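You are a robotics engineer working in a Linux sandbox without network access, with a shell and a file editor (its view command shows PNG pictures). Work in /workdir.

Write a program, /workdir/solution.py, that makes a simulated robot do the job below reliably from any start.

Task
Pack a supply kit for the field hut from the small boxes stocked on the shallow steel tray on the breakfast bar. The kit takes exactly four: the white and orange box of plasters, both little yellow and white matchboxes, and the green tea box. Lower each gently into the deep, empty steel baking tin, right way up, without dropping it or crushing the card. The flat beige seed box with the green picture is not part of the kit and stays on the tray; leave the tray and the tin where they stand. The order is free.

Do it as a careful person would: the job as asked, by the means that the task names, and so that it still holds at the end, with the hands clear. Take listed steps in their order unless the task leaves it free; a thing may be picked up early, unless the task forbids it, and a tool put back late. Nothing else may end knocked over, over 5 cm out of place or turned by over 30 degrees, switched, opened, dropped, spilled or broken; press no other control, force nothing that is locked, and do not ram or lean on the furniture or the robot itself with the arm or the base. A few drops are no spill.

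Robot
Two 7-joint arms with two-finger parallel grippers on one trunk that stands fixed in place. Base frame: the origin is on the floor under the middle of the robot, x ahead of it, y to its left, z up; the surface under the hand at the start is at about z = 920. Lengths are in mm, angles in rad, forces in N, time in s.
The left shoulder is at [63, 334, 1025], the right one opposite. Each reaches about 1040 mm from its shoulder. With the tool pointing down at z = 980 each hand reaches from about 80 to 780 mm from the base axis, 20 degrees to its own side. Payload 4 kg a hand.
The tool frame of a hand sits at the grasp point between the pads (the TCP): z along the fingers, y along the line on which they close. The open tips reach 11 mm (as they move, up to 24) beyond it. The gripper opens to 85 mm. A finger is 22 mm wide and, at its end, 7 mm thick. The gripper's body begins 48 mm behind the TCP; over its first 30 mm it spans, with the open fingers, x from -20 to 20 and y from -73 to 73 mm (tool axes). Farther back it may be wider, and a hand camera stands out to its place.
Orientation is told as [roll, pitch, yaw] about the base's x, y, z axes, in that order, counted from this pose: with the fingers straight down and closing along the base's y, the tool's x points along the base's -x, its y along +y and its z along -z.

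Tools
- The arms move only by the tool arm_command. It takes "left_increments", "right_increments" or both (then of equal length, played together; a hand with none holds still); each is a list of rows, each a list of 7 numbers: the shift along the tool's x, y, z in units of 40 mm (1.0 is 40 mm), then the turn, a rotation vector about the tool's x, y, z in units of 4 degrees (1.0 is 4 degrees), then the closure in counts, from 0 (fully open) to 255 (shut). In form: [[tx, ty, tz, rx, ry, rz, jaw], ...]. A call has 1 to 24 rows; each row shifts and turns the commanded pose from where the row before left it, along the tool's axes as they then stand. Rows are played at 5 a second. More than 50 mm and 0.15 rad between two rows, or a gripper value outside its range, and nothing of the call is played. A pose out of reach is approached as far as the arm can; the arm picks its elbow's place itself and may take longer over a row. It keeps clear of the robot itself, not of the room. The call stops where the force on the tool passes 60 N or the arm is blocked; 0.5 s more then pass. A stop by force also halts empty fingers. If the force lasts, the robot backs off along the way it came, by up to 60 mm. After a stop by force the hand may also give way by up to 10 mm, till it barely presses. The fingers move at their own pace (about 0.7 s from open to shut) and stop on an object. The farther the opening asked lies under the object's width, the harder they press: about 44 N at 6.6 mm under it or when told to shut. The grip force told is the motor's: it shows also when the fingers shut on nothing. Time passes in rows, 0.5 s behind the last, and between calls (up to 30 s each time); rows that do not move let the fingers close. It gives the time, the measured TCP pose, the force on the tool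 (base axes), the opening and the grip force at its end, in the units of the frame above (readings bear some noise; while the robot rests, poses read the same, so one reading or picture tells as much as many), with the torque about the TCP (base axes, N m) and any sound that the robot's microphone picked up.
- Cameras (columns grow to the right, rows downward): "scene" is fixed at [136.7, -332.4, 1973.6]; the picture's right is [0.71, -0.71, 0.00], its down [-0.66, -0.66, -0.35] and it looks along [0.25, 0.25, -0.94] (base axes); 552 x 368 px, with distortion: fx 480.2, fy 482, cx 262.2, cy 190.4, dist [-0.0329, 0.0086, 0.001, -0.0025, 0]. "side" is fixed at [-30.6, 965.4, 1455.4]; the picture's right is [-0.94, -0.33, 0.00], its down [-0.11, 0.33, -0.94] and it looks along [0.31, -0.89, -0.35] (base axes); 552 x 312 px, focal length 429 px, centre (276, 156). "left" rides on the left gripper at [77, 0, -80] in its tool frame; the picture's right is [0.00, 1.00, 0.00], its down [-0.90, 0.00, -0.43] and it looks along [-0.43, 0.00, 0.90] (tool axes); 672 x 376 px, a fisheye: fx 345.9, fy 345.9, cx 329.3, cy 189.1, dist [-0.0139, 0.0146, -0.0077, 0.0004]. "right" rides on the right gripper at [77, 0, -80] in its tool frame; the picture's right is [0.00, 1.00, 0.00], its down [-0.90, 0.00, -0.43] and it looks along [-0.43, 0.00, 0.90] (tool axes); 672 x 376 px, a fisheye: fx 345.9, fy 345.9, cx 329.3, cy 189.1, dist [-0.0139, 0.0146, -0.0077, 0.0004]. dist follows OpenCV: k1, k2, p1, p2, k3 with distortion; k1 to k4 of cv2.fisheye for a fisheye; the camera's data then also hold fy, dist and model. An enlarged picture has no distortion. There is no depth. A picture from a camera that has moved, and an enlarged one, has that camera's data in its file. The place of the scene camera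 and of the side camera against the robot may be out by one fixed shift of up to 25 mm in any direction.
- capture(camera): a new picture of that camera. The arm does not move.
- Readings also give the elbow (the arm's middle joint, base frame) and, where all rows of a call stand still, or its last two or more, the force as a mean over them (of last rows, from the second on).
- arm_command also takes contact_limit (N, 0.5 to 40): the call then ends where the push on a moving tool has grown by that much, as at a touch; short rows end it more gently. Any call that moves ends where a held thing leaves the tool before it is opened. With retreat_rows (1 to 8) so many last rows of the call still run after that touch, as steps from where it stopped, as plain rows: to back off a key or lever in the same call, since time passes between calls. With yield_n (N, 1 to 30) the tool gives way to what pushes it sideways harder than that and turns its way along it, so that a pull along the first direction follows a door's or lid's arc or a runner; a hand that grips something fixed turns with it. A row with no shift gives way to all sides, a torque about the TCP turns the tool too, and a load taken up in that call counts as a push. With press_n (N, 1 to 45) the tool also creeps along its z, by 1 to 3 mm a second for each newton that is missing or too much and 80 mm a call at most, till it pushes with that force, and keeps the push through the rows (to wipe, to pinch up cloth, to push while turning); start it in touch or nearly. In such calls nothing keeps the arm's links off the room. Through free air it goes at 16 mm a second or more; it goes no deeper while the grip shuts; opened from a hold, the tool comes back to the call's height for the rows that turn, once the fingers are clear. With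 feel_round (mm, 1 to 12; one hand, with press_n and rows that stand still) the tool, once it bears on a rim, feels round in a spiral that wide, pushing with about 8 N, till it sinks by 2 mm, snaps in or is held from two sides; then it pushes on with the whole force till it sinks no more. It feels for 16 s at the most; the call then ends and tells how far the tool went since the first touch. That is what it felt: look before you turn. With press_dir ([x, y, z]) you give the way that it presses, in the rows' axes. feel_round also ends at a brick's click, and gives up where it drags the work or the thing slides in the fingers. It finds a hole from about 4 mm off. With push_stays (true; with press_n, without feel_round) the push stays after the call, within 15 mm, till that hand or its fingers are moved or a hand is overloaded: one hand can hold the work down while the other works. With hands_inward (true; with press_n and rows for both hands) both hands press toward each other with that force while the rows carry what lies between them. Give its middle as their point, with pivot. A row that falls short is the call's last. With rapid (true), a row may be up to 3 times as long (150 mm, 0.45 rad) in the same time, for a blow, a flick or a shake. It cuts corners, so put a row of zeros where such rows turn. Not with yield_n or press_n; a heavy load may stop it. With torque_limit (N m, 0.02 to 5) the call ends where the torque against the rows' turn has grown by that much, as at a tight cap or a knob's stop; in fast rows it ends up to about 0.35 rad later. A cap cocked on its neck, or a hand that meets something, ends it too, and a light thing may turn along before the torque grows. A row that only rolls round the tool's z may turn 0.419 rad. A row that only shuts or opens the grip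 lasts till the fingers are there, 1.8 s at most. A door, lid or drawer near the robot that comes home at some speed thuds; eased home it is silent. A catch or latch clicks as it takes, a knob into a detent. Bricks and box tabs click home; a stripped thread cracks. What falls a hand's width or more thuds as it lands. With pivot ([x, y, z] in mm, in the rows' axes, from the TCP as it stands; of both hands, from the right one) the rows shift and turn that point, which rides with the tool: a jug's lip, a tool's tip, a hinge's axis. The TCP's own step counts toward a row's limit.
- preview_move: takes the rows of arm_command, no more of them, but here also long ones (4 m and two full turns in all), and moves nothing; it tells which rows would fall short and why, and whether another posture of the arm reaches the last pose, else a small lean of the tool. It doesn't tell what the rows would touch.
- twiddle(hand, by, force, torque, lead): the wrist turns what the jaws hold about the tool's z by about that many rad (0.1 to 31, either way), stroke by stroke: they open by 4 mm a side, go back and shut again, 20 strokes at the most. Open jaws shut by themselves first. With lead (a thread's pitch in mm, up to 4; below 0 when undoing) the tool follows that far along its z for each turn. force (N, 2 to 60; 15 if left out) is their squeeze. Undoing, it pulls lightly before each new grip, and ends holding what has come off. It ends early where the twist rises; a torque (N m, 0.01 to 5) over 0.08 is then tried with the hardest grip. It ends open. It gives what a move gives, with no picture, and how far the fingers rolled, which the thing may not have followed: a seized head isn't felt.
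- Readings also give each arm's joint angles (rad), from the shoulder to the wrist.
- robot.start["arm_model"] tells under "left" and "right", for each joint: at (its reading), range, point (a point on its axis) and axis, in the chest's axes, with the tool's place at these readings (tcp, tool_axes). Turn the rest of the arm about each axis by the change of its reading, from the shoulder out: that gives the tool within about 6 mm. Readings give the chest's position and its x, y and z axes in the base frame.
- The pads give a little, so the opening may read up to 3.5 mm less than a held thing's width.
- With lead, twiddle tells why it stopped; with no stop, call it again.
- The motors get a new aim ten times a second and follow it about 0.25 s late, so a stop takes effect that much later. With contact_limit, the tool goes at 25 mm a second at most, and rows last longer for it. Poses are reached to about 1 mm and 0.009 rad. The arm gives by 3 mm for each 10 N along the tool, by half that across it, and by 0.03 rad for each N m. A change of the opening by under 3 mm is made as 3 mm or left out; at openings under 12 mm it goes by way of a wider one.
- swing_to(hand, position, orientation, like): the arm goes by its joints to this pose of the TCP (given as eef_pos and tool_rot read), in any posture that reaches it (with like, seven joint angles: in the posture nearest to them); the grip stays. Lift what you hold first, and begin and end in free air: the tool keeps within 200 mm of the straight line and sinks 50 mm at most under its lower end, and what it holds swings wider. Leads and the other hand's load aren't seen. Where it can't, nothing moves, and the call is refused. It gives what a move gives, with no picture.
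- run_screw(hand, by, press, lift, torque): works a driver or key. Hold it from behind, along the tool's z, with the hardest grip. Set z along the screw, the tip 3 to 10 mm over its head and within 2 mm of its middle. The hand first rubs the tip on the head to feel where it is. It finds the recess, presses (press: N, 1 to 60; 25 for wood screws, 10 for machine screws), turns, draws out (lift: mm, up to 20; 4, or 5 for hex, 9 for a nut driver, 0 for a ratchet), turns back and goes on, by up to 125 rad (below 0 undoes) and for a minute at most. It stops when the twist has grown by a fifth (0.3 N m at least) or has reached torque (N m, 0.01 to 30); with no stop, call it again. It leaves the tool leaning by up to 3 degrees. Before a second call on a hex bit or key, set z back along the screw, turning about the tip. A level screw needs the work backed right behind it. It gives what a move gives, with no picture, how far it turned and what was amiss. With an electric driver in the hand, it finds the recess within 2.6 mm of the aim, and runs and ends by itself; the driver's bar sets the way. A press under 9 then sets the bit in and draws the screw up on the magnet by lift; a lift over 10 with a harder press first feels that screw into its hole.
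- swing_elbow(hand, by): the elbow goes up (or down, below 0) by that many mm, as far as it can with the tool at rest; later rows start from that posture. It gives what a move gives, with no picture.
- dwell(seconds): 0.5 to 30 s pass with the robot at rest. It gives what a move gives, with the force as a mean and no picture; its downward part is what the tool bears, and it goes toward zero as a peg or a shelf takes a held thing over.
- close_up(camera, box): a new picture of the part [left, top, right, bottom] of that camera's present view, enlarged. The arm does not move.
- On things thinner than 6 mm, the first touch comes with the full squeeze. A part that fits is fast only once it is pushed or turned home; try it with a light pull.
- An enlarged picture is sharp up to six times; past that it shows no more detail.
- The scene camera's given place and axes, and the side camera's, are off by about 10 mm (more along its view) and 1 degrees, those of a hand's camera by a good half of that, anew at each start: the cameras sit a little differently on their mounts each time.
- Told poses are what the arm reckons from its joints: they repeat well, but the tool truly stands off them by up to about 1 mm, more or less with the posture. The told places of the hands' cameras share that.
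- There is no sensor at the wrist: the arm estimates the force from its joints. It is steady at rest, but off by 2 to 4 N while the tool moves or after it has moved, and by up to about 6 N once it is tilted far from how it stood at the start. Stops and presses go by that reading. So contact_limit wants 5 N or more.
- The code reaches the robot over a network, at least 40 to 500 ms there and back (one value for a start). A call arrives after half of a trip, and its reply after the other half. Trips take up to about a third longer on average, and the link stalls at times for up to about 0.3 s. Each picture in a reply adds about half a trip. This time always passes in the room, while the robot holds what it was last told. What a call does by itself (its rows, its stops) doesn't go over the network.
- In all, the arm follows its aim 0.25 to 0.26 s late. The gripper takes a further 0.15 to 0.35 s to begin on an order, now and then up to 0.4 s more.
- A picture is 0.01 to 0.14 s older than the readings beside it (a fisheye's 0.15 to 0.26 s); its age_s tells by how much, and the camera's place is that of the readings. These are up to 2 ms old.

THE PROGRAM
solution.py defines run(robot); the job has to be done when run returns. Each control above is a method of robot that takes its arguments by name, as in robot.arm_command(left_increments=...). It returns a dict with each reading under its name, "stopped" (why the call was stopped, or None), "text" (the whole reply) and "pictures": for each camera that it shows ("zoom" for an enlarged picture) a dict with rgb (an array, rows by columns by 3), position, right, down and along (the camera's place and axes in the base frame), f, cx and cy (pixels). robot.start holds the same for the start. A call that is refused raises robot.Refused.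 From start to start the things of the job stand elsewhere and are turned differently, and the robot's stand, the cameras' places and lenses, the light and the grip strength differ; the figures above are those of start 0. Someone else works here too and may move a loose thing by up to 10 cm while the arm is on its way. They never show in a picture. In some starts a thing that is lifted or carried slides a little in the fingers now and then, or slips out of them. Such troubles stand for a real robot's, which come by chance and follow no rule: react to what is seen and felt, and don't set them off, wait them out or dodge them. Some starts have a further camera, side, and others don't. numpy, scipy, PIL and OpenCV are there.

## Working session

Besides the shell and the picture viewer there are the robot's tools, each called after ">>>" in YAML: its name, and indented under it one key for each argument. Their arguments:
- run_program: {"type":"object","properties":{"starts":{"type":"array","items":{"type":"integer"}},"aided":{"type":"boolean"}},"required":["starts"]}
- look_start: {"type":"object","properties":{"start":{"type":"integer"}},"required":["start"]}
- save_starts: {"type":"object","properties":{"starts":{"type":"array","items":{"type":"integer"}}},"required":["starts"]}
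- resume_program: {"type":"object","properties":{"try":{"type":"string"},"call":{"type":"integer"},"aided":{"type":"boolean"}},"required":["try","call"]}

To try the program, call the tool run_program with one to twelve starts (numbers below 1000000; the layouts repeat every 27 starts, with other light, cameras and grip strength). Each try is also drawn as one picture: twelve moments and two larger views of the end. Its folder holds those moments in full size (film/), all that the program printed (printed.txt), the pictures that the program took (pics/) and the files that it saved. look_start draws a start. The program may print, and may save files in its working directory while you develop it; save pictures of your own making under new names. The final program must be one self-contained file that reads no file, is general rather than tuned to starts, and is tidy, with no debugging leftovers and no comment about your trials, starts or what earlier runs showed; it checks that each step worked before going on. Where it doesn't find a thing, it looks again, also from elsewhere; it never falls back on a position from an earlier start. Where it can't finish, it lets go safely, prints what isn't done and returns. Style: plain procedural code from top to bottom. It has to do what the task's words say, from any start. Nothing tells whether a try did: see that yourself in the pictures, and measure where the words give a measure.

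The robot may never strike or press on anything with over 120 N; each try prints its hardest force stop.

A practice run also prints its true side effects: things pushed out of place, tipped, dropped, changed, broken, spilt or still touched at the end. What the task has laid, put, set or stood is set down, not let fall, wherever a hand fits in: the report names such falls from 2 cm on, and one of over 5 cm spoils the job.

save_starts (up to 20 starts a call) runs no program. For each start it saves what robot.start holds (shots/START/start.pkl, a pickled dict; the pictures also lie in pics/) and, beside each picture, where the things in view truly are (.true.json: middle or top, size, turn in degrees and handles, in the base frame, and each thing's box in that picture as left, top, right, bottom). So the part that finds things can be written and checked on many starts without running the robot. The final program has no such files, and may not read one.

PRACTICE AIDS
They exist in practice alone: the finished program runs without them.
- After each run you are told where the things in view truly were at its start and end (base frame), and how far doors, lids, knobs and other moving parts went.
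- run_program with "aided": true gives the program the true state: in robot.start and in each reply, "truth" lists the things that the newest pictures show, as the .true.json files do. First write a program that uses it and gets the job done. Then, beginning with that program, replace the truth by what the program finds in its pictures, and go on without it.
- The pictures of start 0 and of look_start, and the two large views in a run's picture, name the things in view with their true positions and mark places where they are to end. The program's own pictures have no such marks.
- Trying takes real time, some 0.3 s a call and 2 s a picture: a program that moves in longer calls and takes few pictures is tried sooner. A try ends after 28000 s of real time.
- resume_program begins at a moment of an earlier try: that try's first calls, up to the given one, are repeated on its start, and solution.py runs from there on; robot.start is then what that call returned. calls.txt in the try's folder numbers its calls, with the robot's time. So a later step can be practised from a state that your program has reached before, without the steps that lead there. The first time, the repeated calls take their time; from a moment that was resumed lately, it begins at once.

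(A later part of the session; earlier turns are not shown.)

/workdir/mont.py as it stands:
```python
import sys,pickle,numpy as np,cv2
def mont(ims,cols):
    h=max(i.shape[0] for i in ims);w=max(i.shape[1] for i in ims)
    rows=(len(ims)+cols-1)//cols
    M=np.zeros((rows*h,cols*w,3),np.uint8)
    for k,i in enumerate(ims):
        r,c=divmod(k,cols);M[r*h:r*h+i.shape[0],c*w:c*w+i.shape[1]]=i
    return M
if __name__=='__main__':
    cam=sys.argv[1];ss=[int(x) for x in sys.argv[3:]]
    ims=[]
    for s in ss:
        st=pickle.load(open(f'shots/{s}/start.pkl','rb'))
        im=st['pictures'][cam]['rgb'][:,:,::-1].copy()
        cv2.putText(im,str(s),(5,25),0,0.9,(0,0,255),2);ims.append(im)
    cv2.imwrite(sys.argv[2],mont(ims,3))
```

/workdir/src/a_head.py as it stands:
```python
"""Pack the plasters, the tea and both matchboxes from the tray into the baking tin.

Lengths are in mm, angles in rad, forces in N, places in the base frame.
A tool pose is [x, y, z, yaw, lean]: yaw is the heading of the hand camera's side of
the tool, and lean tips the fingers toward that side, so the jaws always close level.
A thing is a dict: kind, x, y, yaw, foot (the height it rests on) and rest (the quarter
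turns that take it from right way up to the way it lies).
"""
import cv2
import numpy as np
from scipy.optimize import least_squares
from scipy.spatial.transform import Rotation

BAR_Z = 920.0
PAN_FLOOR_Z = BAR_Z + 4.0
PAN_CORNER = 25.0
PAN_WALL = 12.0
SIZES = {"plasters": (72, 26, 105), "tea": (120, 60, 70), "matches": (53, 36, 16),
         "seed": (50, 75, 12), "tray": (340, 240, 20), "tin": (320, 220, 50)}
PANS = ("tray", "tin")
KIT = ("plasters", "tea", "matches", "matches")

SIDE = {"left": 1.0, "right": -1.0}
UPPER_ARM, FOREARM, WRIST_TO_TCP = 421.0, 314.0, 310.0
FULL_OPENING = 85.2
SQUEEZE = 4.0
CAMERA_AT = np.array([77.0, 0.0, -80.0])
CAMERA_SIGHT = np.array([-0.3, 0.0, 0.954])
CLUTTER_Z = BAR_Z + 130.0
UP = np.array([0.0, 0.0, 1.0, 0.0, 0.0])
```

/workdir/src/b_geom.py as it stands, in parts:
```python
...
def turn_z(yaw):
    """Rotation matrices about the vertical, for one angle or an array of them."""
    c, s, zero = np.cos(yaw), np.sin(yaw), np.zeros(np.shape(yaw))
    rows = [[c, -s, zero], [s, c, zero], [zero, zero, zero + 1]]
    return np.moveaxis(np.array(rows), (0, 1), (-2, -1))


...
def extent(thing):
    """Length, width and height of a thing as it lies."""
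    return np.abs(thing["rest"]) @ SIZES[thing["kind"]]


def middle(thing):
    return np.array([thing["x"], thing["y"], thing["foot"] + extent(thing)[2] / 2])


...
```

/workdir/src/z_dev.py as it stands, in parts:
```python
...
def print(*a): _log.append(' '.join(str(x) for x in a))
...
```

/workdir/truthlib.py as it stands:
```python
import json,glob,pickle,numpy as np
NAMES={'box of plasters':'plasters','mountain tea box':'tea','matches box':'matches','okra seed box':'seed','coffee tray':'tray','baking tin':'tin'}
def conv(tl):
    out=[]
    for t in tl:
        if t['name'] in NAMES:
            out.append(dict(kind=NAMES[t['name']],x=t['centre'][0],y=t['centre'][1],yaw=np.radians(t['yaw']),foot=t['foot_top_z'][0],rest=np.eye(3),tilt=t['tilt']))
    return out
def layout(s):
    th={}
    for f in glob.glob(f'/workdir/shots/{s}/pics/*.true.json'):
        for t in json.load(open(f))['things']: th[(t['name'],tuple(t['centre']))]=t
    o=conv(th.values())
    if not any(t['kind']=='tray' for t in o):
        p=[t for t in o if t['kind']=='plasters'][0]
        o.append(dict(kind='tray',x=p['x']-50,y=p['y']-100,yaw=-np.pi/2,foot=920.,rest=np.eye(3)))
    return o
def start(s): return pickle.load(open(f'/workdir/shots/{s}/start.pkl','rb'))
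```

>>> run_program:
  starts: [2,3,6,7,9,11,12,16,20,22]
  aided: true

```text
start 2: the program ran to its end; ended at 206 s after 91 calls; force stops 0; side effects: none; picture: runs/006_start2/film.png
truly, at the start (base frame, mm): box of plasters middle [692.0, 392.0, 976.0], turned -90.0 degrees; baking tin middle [585.0, -91.0, 945.0], turned -133.0 degrees; matches box middle [592.0, 392.0, 932.0], turned -90.0 degrees; matches box middle [592.0, 292.0, 932.0], turned -90.0 degrees; mountain tea box middle [692.0, 212.0, 959.0], turned -90.0 degrees; okra seed box middle [592.0, 192.0, 930.0], turned -90.0 degrees; coffee tray middle [642.0, 292.0, 930.0], turned -90.0 degrees
truly, at the end (base frame, mm): box of plasters middle [690.0, -37.0, 976.0], turned 137.0 degrees; baking tin middle [585.0, -91.0, 945.0], turned -133.0 degrees; matches box middle [569.0, -184.0, 932.0], turned -43.0 degrees; matches box middle [615.0, -132.0, 932.0], turned -43.0 degrees; mountain tea box middle [556.0, -78.0, 959.0], turned -133.0 degrees; ballpoint pen middle [449.0, -632.0, 924.0], turned -130.0 degrees
truly, parts that move: front van wheels turns from 0 (shut) to 360 (open) degrees: -0 at the start, -0 to -0 on the way, -0 at the end; biscuit tin lid turns from 0 (shut) to 110 (open) degrees: -0 at the start, -0 to -0 on the way, -0 at the end

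start 3: the program ran to its end; ended at 19 s after 5 calls; force stops 0; side effects: none; picture: runs/006_start3/film.png
truly, at the start (base frame, mm): box of plasters middle [642.0, 184.0, 976.0], turned -90.0 degrees; baking tin middle [438.0, -294.0, 945.0], turned 120.0 degrees; matches box middle [542.0, 184.0, 932.0], turned -90.0 degrees; matches box middle [542.0, 84.0, 932.0], turned -90.0 degrees; mountain tea box middle [642.0, 4.0, 959.0], turned -90.0 degrees; okra seed box middle [542.0, -16.0, 930.0], turned -90.0 degrees
truly, at the end (base frame, mm): box of plasters middle [642.0, 184.0, 976.0], turned -90.0 degrees; baking tin middle [438.0, -294.0, 945.0], turned 120.0 degrees; matches box middle [542.0, 184.0, 932.0], turned -90.0 degrees; matches box middle [542.0, 84.0, 932.0], turned -90.0 degrees; mountain tea box middle [642.0, 4.0, 959.0], turned -90.0 degrees; okra seed box middle [542.0, -16.0, 930.0], turned -90.0 degrees; ballpoint pen middle [399.0, -632.0, 924.0], turned -130.0 degrees
Traceback (most recent call last):
  File "solution.py", line 500, in run
    _main(spy)
    ~~~~~^^^^^
  File "solution.py", line 417, in job_run
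    go(job,'right',look_pose('right',middle(kind(job,k)[0]),340));see(job,'right')
                                            ~~~~~~~~~~~^^^
IndexError: list index out of range

start 6: the program ran to its end; ended at 209 s after 95 calls; force stops 0; side effects: none; picture: runs/006_start6/film.png
truly, at the start (base frame, mm): box of plasters middle [592.0, 348.0, 976.0], turned -90.0 degrees; baking tin middle [604.0, -178.0, 945.0], turned -127.0 degrees; matches box middle [492.0, 348.0, 932.0], turned -90.0 degrees; matches box middle [492.0, 248.0, 932.0], turned -90.0 degrees; mountain tea box middle [592.0, 168.0, 959.0], turned -90.0 degrees; okra seed box middle [492.0, 148.0, 930.0], turned -90.0 degrees; coffee tray middle [542.0, 248.0, 930.0], turned -90.0 degrees
truly, at the end (base frame, mm): box of plasters middle [701.0, -115.0, 976.0], turned -37.0 degrees; baking tin middle [604.0, -178.0, 945.0], turned -127.0 degrees; matches box middle [523.0, -219.0, 932.0], turned -37.0 degrees; matches box middle [592.0, -229.0, 932.0], turned -127.0 degrees; mountain tea box middle [606.0, -142.0, 959.0], turned -37.0 degrees; ballpoint pen middle [349.0, -632.0, 924.0], turned -130.0 degrees; biscuit tin lid middle [655.0, -585.0, 1021.0], turned to -0.0 degrees (shut 0.0, open 110.0)
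truly, parts that move: biscuit tin lid turns from 0 (shut) to 110 (open) degrees: -0 at the start, -0 to -0 on the way, -0 at the end; front van wheels turns from 0 (shut) to 360 (open) degrees: -0 at the start, -0 to -0 on the way, -0 at the end; rear van wheels turns from 0 (shut) to 360 (open) degrees: -0 at the start, -0 to -0 on the way, -0 at the end

start 7: the program ran to its end; ended at 20 s after 5 calls; force stops 0; side effects: none; picture: runs/006_start7/film.png
truly, at the start (base frame, mm): box of plasters middle [642.0, 311.0, 976.0], turned -90.0 degrees; baking tin middle [595.0, -295.0, 945.0], turned 11.0 degrees; matches box middle [542.0, 311.0, 932.0], turned -90.0 degrees; matches box middle [542.0, 211.0, 932.0], turned -90.0 degrees; mountain tea box middle [642.0, 131.0, 959.0], turned -90.0 degrees; okra seed box middle [542.0, 111.0, 930.0], turned -90.0 degrees
truly, at the end (base frame, mm): box of plasters middle [642.0, 311.0, 976.0], turned -90.0 degrees; baking tin middle [595.0, -295.0, 945.0], turned 11.0 degrees; matches box middle [542.0, 311.0, 932.0], turned -90.0 degrees; matches box middle [542.0, 211.0, 932.0], turned -90.0 degrees; mountain tea box middle [642.0, 131.0, 959.0], turned -90.0 degrees; biscuit tin lid middle [705.0, -635.0, 1021.0], turned to -0.0 degrees (shut 0.0, open 110.0); front van wheels middle [762.0, -548.0, 941.0], turned to -0.0 degrees (shut 0.0, open 360.0); van-shaped biscuit tin middle [724.0, -607.0, 977.0], turned -123.0 degrees
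truly, parts that move: biscuit tin lid turns from 0 (shut) to 110 (open) degrees: -0 at the start, -0 to -0 on the way, -0 at the end; front van wheels turns from 0 (shut) to 360 (open) degrees: -0 at the start, -0 to -0 on the way, -0 at the end
Traceback (most recent call last):
  File "solution.py", line 500, in run
    _main(spy)
    ~~~~~^^^^^
  File "solution.py", line 417, in job_run
    go(job,'right',look_pose('right',middle(kind(job,k)[0]),340));see(job,'right')
                                            ~~~~~~~~~~~^^^
IndexError: list index out of range

start 9: the program ran to its end; ended at 172 s after 85 calls; force stops 0; side effects: none; picture: runs/006_start9/film.png
truly, at the start (base frame, mm): box of plasters middle [608.0, 180.0, 976.0], turned -90.0 degrees; baking tin middle [695.0, -315.0, 945.0], turned 112.0 degrees; matches box middle [508.0, 180.0, 932.0], turned -90.0 degrees; matches box middle [508.0, 80.0, 932.0], turned -90.0 degrees; mountain tea box middle [608.0, 0.0, 959.0], turned -90.0 degrees; coffee tray middle [558.0, 80.0, 930.0], turned -90.0 degrees; okra seed box middle [508.0, -20.0, 930.0], turned -90.0 degrees
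truly, at the end (base frame, mm): box of plasters middle [766.0, -382.0, 976.0], turned -158.0 degrees; baking tin middle [695.0, -315.0, 945.0], turned 112.0 degrees; matches box middle [687.0, -404.0, 932.0], turned -158.0 degrees; matches box middle [671.0, -228.0, 932.0], turned -158.0 degrees; mountain tea box middle [696.0, -292.0, 959.0], turned -158.0 degrees; ballpoint pen middle [449.0, -732.0, 924.0], turned -130.0 degrees
truly, parts that move: front van wheels turns from 0 (shut) to 360 (open) degrees: -0 at the start, -0 to -0 on the way, -0 at the end; biscuit tin lid turns from 0 (shut) to 110 (open) degrees: -0 at the start, -0 to -0 on the way, -0 at the end; rear van wheels turns from 0 (shut) to 360 (open) degrees: -0 at the start, -0 to -0 on the way, -0 at the end

start 11: the program ran to its end; ended at 81 s after 36 calls; force stops 0; side effects: none; picture: runs/006_start11/film.png
truly, at the start (base frame, mm): box of plasters middle [759.0, 180.0, 976.0], turned -90.0 degrees; baking tin middle [634.0, -303.0, 945.0], turned -53.0 degrees; matches box middle [659.0, 180.0, 932.0], turned -90.0 degrees; matches box middle [659.0, 80.0, 932.0], turned -90.0 degrees; mountain tea box middle [759.0, 0.0, 959.0], turned -90.0 degrees; okra seed box middle [659.0, -20.0, 930.0], turned -90.0 degrees; coffee tray middle [709.0, 80.0, 930.0], turned -90.0 degrees
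truly, at the end (base frame, mm): box of plasters middle [678.0, -296.0, 976.0], turned -144.0 degrees; baking tin middle [634.0, -303.0, 945.0], turned -53.0 degrees; matches box middle [659.0, 180.0, 932.0], turned -90.0 degrees; matches box middle [659.0, 80.0, 932.0], turned -90.0 degrees; mountain tea box middle [759.0, 0.0, 959.0], turned -90.0 degrees; ballpoint pen middle [449.0, -732.0, 924.0], turned -130.0 degrees
truly, parts that move: front van wheels turns from 0 (shut) to 360 (open) degrees: -0 at the start, -0 to -0 on the way, -0 at the end; biscuit tin lid turns from 0 (shut) to 110 (open) degrees: -0 at the start, -0 to -0 on the way, -0 at the end; rear van wheels turns from 0 (shut) to 360 (open) degrees: -0 at the start, -0 to -0 on the way, -0 at the end

start 12: the program ran to its end; ended at 165 s after 87 calls; force stops 0; side effects: none; picture: runs/006_start12/film.png
truly, at the start (base frame, mm): box of plasters middle [714.0, 230.0, 976.0], turned -90.0 degrees; baking tin middle [677.0, -267.0, 945.0], turned -95.0 degrees; matches box middle [614.0, 230.0, 932.0], turned -90.0 degrees; matches box middle [614.0, 130.0, 932.0], turned -90.0 degrees; mountain tea box middle [714.0, 50.0, 959.0], turned -90.0 degrees; okra seed box middle [614.0, 30.0, 930.0], turned -90.0 degrees; coffee tray middle [664.0, 130.0, 930.0], turned -90.0 degrees
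truly, at the end (base frame, mm): box of plasters middle [708.0, -371.0, 976.0], turned -169.0 degrees; baking tin middle [677.0, -267.0, 945.0], turned -95.0 degrees; matches box middle [631.0, -343.0, 932.0], turned 70.0 degrees; matches box middle [619.0, -232.0, 932.0], turned -95.0 degrees; mountain tea box middle [692.0, -216.0, 959.0], turned -95.0 degrees; ballpoint pen middle [399.0, -682.0, 924.0], turned -130.0 degrees
truly, parts that move: front van wheels turns from 0 (shut) to 360 (open) degrees: -0 at the start, -0 to -0 on the way, -0 at the end; biscuit tin lid turns from 0 (shut) to 110 (open) degrees: -0 at the start, -0 to -0 on the way, -0 at the end; rear van wheels turns from 0 (shut) to 360 (open) degrees: -0 at the start, -0 to -0 on the way, -0 at the end

start 16: the program ran to its end; ended at 166 s after 73 calls; force stops 0; side effects: none; picture: runs/006_start16/film.png
truly, at the start (base frame, mm): box of plasters middle [642.0, 287.0, 976.0], turned -90.0 degrees; baking tin middle [474.0, -369.0, 945.0], turned -86.0 degrees; matches box middle [542.0, 287.0, 932.0], turned -90.0 degrees; matches box middle [542.0, 187.0, 932.0], turned -90.0 degrees; mountain tea box middle [642.0, 107.0, 959.0], turned -90.0 degrees; okra seed box middle [542.0, 87.0, 930.0], turned -90.0 degrees; coffee tray middle [592.0, 187.0, 930.0], turned -90.0 degrees
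truly, at the end (base frame, mm): box of plasters middle [509.0, -446.0, 976.0], turned 94.0 degrees; baking tin middle [474.0, -369.0, 945.0], turned -86.0 degrees; matches box middle [542.0, 287.0, 932.0], turned -90.0 degrees; matches box middle [430.0, -452.0, 932.0], turned -176.0 degrees; mountain tea box middle [461.0, -329.0, 959.0], turned -86.0 degrees; ballpoint pen middle [399.0, -682.0, 924.0], turned -130.0 degrees
truly, parts that move: biscuit tin lid turns from 0 (shut) to 110 (open) degrees: -0 at the start, -0 to -0 on the way, -0 at the end; front van wheels turns from 0 (shut) to 360 (open) degrees: -0 at the start, -0 to -0 on the way, -0 at the end; rear van wheels turns from 0 (shut) to 360 (open) degrees: -0 at the start, -0 to -0 on the way, -0 at the end

start 20: the program ran to its end; ended at 178 s after 85 calls; force stops 0; side effects: none; picture: runs/006_start20/film.png
truly, at the start (base frame, mm): box of plasters middle [592.0, 168.0, 976.0], turned -90.0 degrees; baking tin middle [406.0, -339.0, 945.0], turned -110.0 degrees; matches box middle [492.0, 168.0, 932.0], turned -90.0 degrees; matches box middle [492.0, 68.0, 932.0], turned -90.0 degrees; mountain tea box middle [592.0, -12.0, 959.0], turned -90.0 degrees; okra seed box middle [492.0, -32.0, 930.0], turned -90.0 degrees; coffee tray middle [542.0, 68.0, 930.0], turned -90.0 degrees
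truly, at the end (base frame, mm): box of plasters middle [413.0, -437.0, 976.0], turned -110.0 degrees; baking tin middle [406.0, -339.0, 945.0], turned -110.0 degrees; matches box middle [473.0, -331.0, 932.0], turned 160.0 degrees; matches box middle [459.0, -252.0, 932.0], turned -110.0 degrees; mountain tea box middle [375.0, -337.0, 959.0], turned -110.0 degrees; ballpoint pen middle [349.0, -682.0, 924.0], turned -130.0 degrees; biscuit tin lid middle [655.0, -635.0, 1021.0], turned to -0.0 degrees (shut 0.0, open 110.0)
truly, parts that move: biscuit tin lid turns from 0 (shut) to 110 (open) degrees: -0 at the start, -0 to -0 on the way, -0 at the end; front van wheels turns from 0 (shut) to 360 (open) degrees: -0 at the start, -0 to -0 on the way, -0 at the end; rear van wheels turns from 0 (shut) to 360 (open) degrees: -0 at the start, -0 to -0 on the way, -0 at the end

start 22: the program ran to its end; ended at 20 s after 5 calls; force stops 0; side effects: none; picture: runs/006_start22/film.png
truly, at the start (base frame, mm): box of plasters middle [707.0, 280.0, 976.0], turned -90.0 degrees; baking tin middle [607.0, -179.0, 945.0], turned 3.0 degrees; matches box middle [607.0, 280.0, 932.0], turned -90.0 degrees; matches box middle [607.0, 180.0, 932.0], turned -90.0 degrees; mountain tea box middle [707.0, 100.0, 959.0], turned -90.0 degrees; okra seed box middle [607.0, 80.0, 930.0], turned -90.0 degrees
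truly, at the end (base frame, mm): box of plasters middle [707.0, 280.0, 976.0], turned -90.0 degrees; baking tin middle [607.0, -179.0, 945.0], turned 3.0 degrees; matches box middle [607.0, 280.0, 932.0], turned -90.0 degrees; matches box middle [607.0, 180.0, 932.0], turned -90.0 degrees; mountain tea box middle [707.0, 100.0, 959.0], turned -90.0 degrees; okra seed box middle [607.0, 80.0, 930.0], turned -90.0 degrees; front van wheels middle [712.0, -498.0, 941.0], turned to -0.0 degrees (shut 0.0, open 360.0); van-shaped biscuit tin middle [674.0, -557.0, 977.0], turned -123.0 degrees; biscuit tin lid middle [655.0, -585.0, 1021.0], turned to -0.0 degrees (shut 0.0, open 110.0)
truly, parts that move: biscuit tin lid turns from 0 (shut) to 110 (open) degrees: -0 at the start, -0 to -0 on the way, -0 at the end; front van wheels turns from 0 (shut) to 360 (open) degrees: -0 at the start, -0 to -0 on the way, -0 at the end
Traceback (most recent call last):
  File "solution.py", line 500, in run
    _main(spy)
    ~~~~~^^^^^
  File "solution.py", line 417, in job_run
    go(job,'right',look_pose('right',middle(kind(job,k)[0]),340));see(job,'right')
                                            ~~~~~~~~~~~^^^
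IndexError: list index out of range
```

```bash
cd /workdir; for d in runs/006_*; do echo "== $d"; grep -E "moved|LOST|no route|no plan|MOVED|down True|set False|Error|real" $d/log.txt | cut -c1-150; done
```

```text
== runs/006_start11
no plan
real time 149
== runs/006_start12
no route [ 686.3  -283.1  1102.6     1.48    0.78] [ 592.88  130.   1071.93    0.      0.26]
no route [ 645.8  -302.8  1033.7    -1.92    0.61] [ 638.11 -270.97 1187.5     0.1     0.26]
real time 333
== runs/006_start16
no route [ 260.1  620.4 1200.2    0.     0. ] [ 642.    207.47 1125.62    1.57    0.96]
no route [ 457.6  -291.2  1121.3    -1.5     0.44] [ 260.  620. 1200.    0.    0.]
no plan
real time 341
== runs/006_start2
no route [ 260.2  619.9 1200.4    0.     0. ] [ 692.    323.35 1137.64    1.57    0.79]
no route [ 639.5     9.   1137.4    -0.76    0.79] [ 692.    212.   1129.     -1.57    0.  ]
no route [ 555.8   -77.9  1075.7    -2.32   -0.  ] [ 592.    319.22 1071.93   -1.57    0.26]
down True [ 0.4   0.58  0.17  0.   -0.  ]
real time 386
== runs/006_start20
no route [ 394.1  -489.1  1148.1     1.22    0.61] [ 592.    -12.   1129.      1.57    0.  ]
real time 353
== runs/006_start22
IndexError: list index out of range
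real time 32
== runs/006_start3
IndexError: list index out of range
real time 32
== runs/006_start6
real time 409
== runs/006_start7
IndexError: list index out of range
real time 31
== runs/006_start9
no route [ 715.4  -404.5  1147.3     0.39    0.61] [ 608.      0.   1129.      1.57    0.  ]
no route [ 697.3  -292.6  1075.6     0.38   -0.01] [ 508.   80. 1075.    0.    0.]
real time 346
```

```bash
cd /workdir; grep -h "^set" runs/006_*/log.txt | awk '{printf "%s ", $0; if (NR%3==0) print ""}'; echo; grep -h -B3 "down True" runs/006_start2/log.txt | cut -c1-200; grep -h -A1 "^down" runs/006_*/log.txt >/dev/null; for s in 2 6 9 12 16 20; do grep -A3 "^down" runs/006_start$s/log.txt | grep -o "w[0-9.]* g[0-9.]*" | awk '{printf "%s %s | ", $1,$2}'; echo; done; python3 - <<'E'
import pickle,cv2
from mont import mont
v=pickle.load(open('runs/006_start12/views.pkl','rb'))
ims=[]
for x in v:
    if x['cam']!='scene':
        im=x['pic']['rgb'][:,:,::-1].copy();cv2.putText(im,str(x['n']),(5,25),0,0.8,(0,0,255),2);ims.append(im)
cv2.imwrite('v/a.png',mont(ims[:18],3))
E
```

```text
set True [-0.47  0.93  0.35 -0.    0.  ] set True [-0.27 -0.27  0.23 -0.   -0.  ] set True [ 0.8  -0.11  5.76 -0.   -0.  ] 
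set True [-0.01 -0.03  0.76 -0.    0.  ] set True [ 0.25  0.54  3.17 -6.28 -0.01] set True [-0.2   0.02 -0.36 -0.    0.01] 
set True [ 0.02 -0.    0.69  0.   -0.  ] set True [ 0.91 -0.23  0.17  0.   -0.01] set True [-0.21 -0.89 -0.31 -0.01  0.  ] 
set True [ 0.26 -0.05  0.41  0.    0.  ] set True [-0.28  0.24  0.17 -0.   -0.  ] set True [0.56 0.53 0.38 0.   0.  ] 
set True [-0.12  0.27 -0.31 -0.   -0.  ] set True [-0.09  0.94  0.81 -0.    0.  ] set True [ 0.2  -0.03  0.52  0.    0.  ] 
set True [ 0.17  0.04  0.38 -0.    0.  ] set True [-1.2  -0.12 -0.91  0.    0.  ] set True [ 0.76 -0.18  0.39  0.    0.01] 
set True [ 1.07  0.28  0.28 -0.   -0.  ] set True [ 0.12 -0.24  0.07 -0.   -0.  ] set True [ 1.17 -0.32 -0.01 -6.28  0.01] 
set True [-0.08 -0.09  0.91 -6.28  0.  ] set True [ 0.44 -0.29  0.88 -6.29 -0.01] set True [-0.04 -0.17  0.38 -6.28  0.  ] 

   #69 capture {'camera': 'left'}
   #70 159.3 l n=7 [592.4, 396.5, 952.3] F[0.8, 0.2, 1.8] w60.3 g0.1 stopped in row 7 (left hand): the force on the tool changed by as much as was asked; the commanded pose now li 
   #71 capture {'camera': 'left'}
down True [ 0.4   0.58  0.17  0.   -0.  ]
w29.2 g0.0 | w25.5 g15.3 | w63.3 g0.1 | w59.2 g12.3 | w39.2 g0.0 | w35.1 g17.1 | w35.1 g16.2 | w39.2 g0.0 | w35.1 g16.7 | 
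w29.3 g0.1 | w25.6 g13.0 | w63.3 g0.0 | w58.7 g12.0 | w39.1 g0.2 | w35.1 g14.6 | w39.1 g0.0 | w35.1 g15.3 | 
w29.2 g0.0 | w25.7 g11.0 | w62.8 g0.0 | w58.9 g11.6 | w56.6 g0.1 | w51.9 g11.6 | w39.4 g0.1 | w35.1 g11.3 | 
w75.1 g0.1 | w70.8 g12.7 | w63.5 g1.1 | w59.2 g17.6 | w56.0 g0.0 | w51.9 g14.9 | w51.9 g15.4 | w39.1 g0.0 | w35.1 g17.7 | 
w29.2 g0.0 | w25.7 g11.1 | w63.2 g0.1 | w58.8 g9.3 | w39.3 g0.1 | w35.5 g11.9 | w35.5 g11.3 | 
w29.2 g0.1 | w25.5 g11.6 | w63.3 g0.1 | w58.8 g10.9 | w58.8 g11.1 | w39.2 g0.1 | w35.1 g11.3 | w35.1 g11.2 | w39.2 g0.1 | w35.1 g11.5 | 
```

View /workdir/v/a.png

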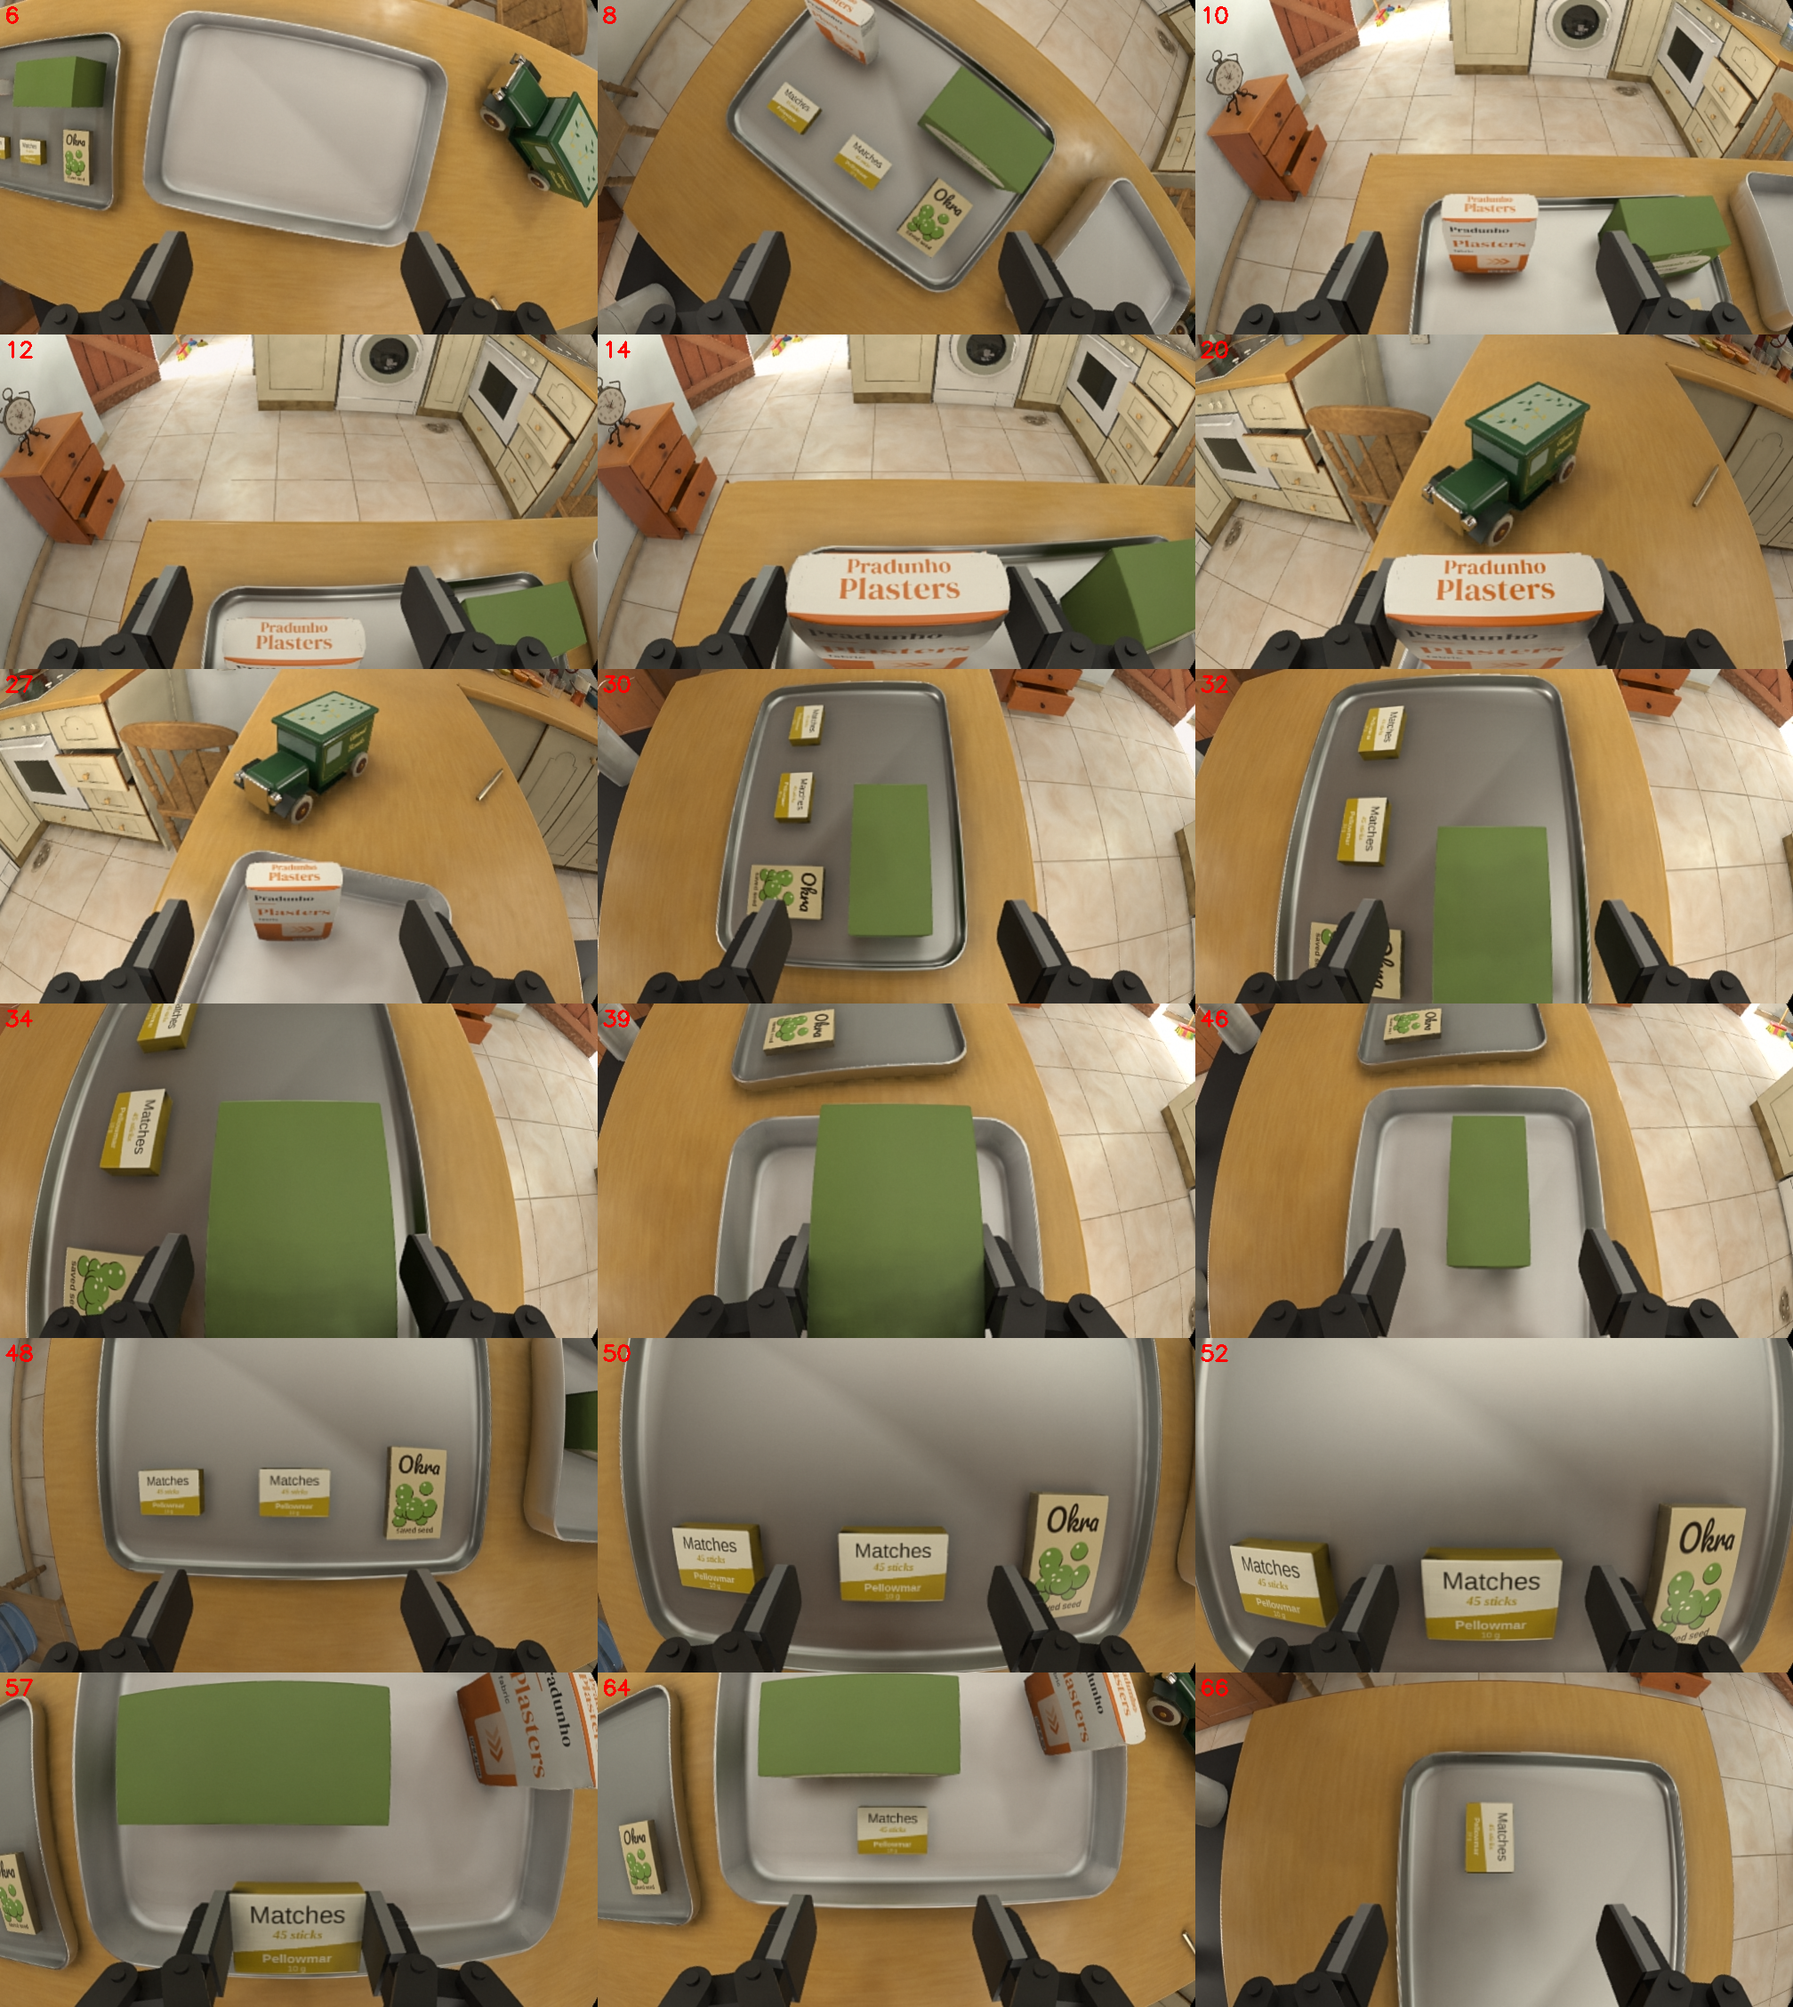

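```bash
cd /workdir; cat > dev1.py <<'E'
exec(''.join(open('src/'+f).read() for f in ['a_head.py','b_geom.py']))
from truthlib import *
import glob
from scipy.ndimage import map_coordinates
np.set_printoptions(suppress=True,precision=2,linewidth=170)
def mkview(pic,reply=None,hand=None,mount=np.zeros(6)):
    v=dict(pic);A=np.array([pic['right'],pic['down'],pic['along']]).T;P=np.array(pic['position'])
    if hand in('left','right'):
        T=Rotation.from_euler('xyz',reply[hand+'_tool_rot']).as_matrix()@np.diag([-1.,1,-1])
        P=P+T@mount[:3];A=Rotation.from_rotvec(T@mount[3:]).as_matrix()@A
    v['axes']=A;v['at']=P;return v
def project(v,pts):
    q=(pts-v['at'])@v['axes'];r=np.hypot(q[...,0],q[...,1])+1e-9
    if v.get('model')=='fisheye':
        t=np.arctan2(r,q[...,2]);k=v['dist'];s=t*(1+k[0]*t**2+k[1]*t**4+k[2]*t**6+k[3]*t**8)/r
        x,y=q[...,0]*s,q[...,1]*s
    else:
        x,y=q[...,0]/q[...,2],q[...,1]/q[...,2]
        if 'dist' in v:
            k=v['dist'];r2=x*x+y*y;s=1+k[0]*r2+k[1]*r2**2+k[4]*r2**3
            x,y=x*s+2*k[2]*x*y+k[3]*(r2+2*x*x),y*s+k[2]*(r2+2*y*y)+2*k[3]*x*y
    return np.stack([x*v['f']+v['cx'],y*v.get('fy',v['f'])+v['cy']],-1)
def top_edges(t):
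    h=extent(t)/2;P=[];D=[]
    for ax in (0,1):
        for sg in(-1,1):
            for s in np.linspace(-.8,.8,7):
                p=np.array([0,0,h[2]]);p[ax]=s*h[ax];p[1-ax]=sg*h[1-ax];d=np.eye(3)[ax];n=sg*np.eye(3)[1-ax]
                P.append(p);D.append(np.r_[d,n])
    R=turn_z(t['yaw']);D=np.array(D)
    return np.array(P)@R.T+middle(t),D[:,:3]@R.T,D[:,3:]@R.T
def sample(img,uv):
    sh=uv.shape[:-1];m=uv.reshape(-1,1,2).astype(np.float32)
    return cv2.remap(img,m,None,cv2.INTER_LINEAR,borderMode=cv2.BORDER_REPLICATE).reshape(*sh,-1)
def find_edges(v,img,P,D,rad):
    uv=project(v,P);t=project(v,P+D)-uv;t/=np.linalg.norm(t,axis=1)[:,None];n=t[:,::-1]*[1,-1]
    off=np.arange(-rad-1,rad+1.01,.5)
    pr=sum(sample(img,uv[:,None]+off[None,:,None]*n[:,None]+a*t[:,None]) for a in(-2,-1,0,1,2))/5
    g=np.linalg.norm(pr[:,4:]-pr[:,:-4],axis=-1);k=np.clip(g.argmax(1),1,g.shape[1]-2);i=np.arange(len(k))
    a,b,c=g[i,k-1],g[i,k],g[i,k+1];o=off[2:-2][k]+.5*np.clip(.5*(a-c)/(a-2*b+c-1e-6),-1,1)
    ok=(uv[:,0]>8)&(uv[:,0]<img.shape[1]-8)&(uv[:,1]>8)&(uv[:,1]<img.shape[0]-8)&(b>15)
    return uv+o[:,None]*n,n,ok
def true_mount(views,hand):
    vs=[x for x in views if x['cam']==hand and x['reply'][hand+'_grasp_force']<2]
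    m=np.zeros(6)
    for rad in (14,10,6,3,2):
        data=[]
        for x in vs:
            v=mkview(x['pic'],x['reply'],hand,m);img=x['pic']['rgb'].astype(np.float32)
            for t in conv(x['truth']):
                if t['kind'] in('tea','matches','seed') and t['y']>-40 and t['foot']<925 and abs(abs(t['yaw'])-np.pi/2)<.01:
                    P,D,N=top_edges(t);sil=((v['at']-P)*N).sum(1)<0
                    if np.linalg.norm(P[0]-v['at'])<200 and rad>8: continue
                    if t['kind']=='tea' or rad>4: P,D=P[sil],D[sil]
                    if not len(P): continue
                    q,n,ok=find_edges(v,img,P,D,rad);ok&=(q[:,1]<235)|(abs(q[:,0]-330)<50)
                    if ok.any(): data.append((x,P[ok],q[ok],n[ok]))
        if not data: return None,0,0
        f=lambda m:np.concatenate([((project(mkview(x['pic'],x['reply'],hand,m),P)-q)*n).sum(1) for x,P,q,n in data]+[m[:3]/20,m[3:]/.05])
        m=least_squares(f,m,loss='cauchy',f_scale=rad/3,x_scale=[1,1,1,.003,.003,.003]).x
    r=f(m);return m,np.median(abs(r)),len(r)
if __name__=='__main__':
    M={}
    for d in sorted(glob.glob('runs/00[56]_*')):
        views=pickle.load(open(d+'/views.pkl','rb'))
        for hand in('left','right'):
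            m,e,n=true_mount(views,hand)
            if n>150: print(d,hand,m[:3],np.degrees(m[3:]),round(e,2),n);M[d,hand]=m
    pickle.dump(M,open('mounts.pkl','wb'))
E
sed -i "s/if t\['name'\] in NAMES:/if t['name'] in NAMES and 'yaw' in t:/" truthlib.py; python3 dev1.py
```

```text
runs/005_start0 right [ 5.77 -2.51 -4.07] [-0.85 -0.47 -0.63] 0.39 515
runs/005_start1 left [ 1.7  -2.74 -0.53] [-0.13  0.21 -1.31] 0.54 218
runs/005_start1 right [-4.17 -2.88 -1.24] [-0.22 -0.52 -0.8 ] 0.34 207
runs/006_start11 right [-4.11 -0.85  6.8 ] [ 0.1  -0.21  0.53] 0.13 240
runs/006_start12 right [ 0.76 -2.87  1.57] [-0.39  0.12 -0.48] 0.25 696
runs/006_start2 left [-1.26 18.97  7.22] [3.57 0.37 1.77] 0.5 269
runs/006_start2 right [0.84 4.26 7.13] [-0.22  0.09  0.02] 0.14 204
runs/006_start20 right [ 5.25  6.36 -1.05] [ 0.35  0.34 -0.12] 0.37 612
runs/006_start6 left [-2.3   1.51  3.91] [-0.25 -0.52 -0.06] 0.33 382
runs/006_start6 right [5.44 3.82 2.15] [ 0.48 -0.29  0.34] 0.24 348
runs/006_start9 right [ 2.13 -3.39 -2.03] [-0.03 -0.62  0.34] 0.38 588
```

```bash
cd /workdir; cat > dev2.py <<'E'
from dev1 import *
from mont import mont
M=pickle.load(open('mounts.pkl','rb'));ims=[]
for d in ['runs/006_start12','runs/006_start20','runs/006_start9']:
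    views=pickle.load(open(d+'/views.pkl','rb'))
    x=[x for x in views if x['cam']=='right'][0];r=x['reply']
    v=mkview(x['pic'],r,'right',M[d,'right'])
    T=Rotation.from_euler('xyz',r['right_tool_rot']).as_matrix()@np.diag([-1.,1,-1]);p=np.array(r['right_eef_pos'])
    im=x['pic']['rgb'][:,:,::-1];Z=4
    im=cv2.resize((255*(im/255.)**.6).astype(np.uint8),None,fx=Z,fy=Z,interpolation=cv2.INTER_CUBIC)
    for sg in(-1,1):
        for X in(-11,11):
            for Y in(42.6,49.6):
                for z in(11,1,-9,-26.5):
                    uv=project(v,p+T@np.array([X,sg*Y,z]));cv2.circle(im,tuple(((uv+.5)*Z-.5).round().astype(int).tolist()),3,(0,0,255) if X>0 else(0,255,0),-1)
    ims+= [im[235*Z:,90*Z:250*Z],im[235*Z:,420*Z:580*Z]]
cv2.imwrite('v/a.png',mont(ims[:4],2))
E
python3 dev2.py
```

```text
(no output)
```

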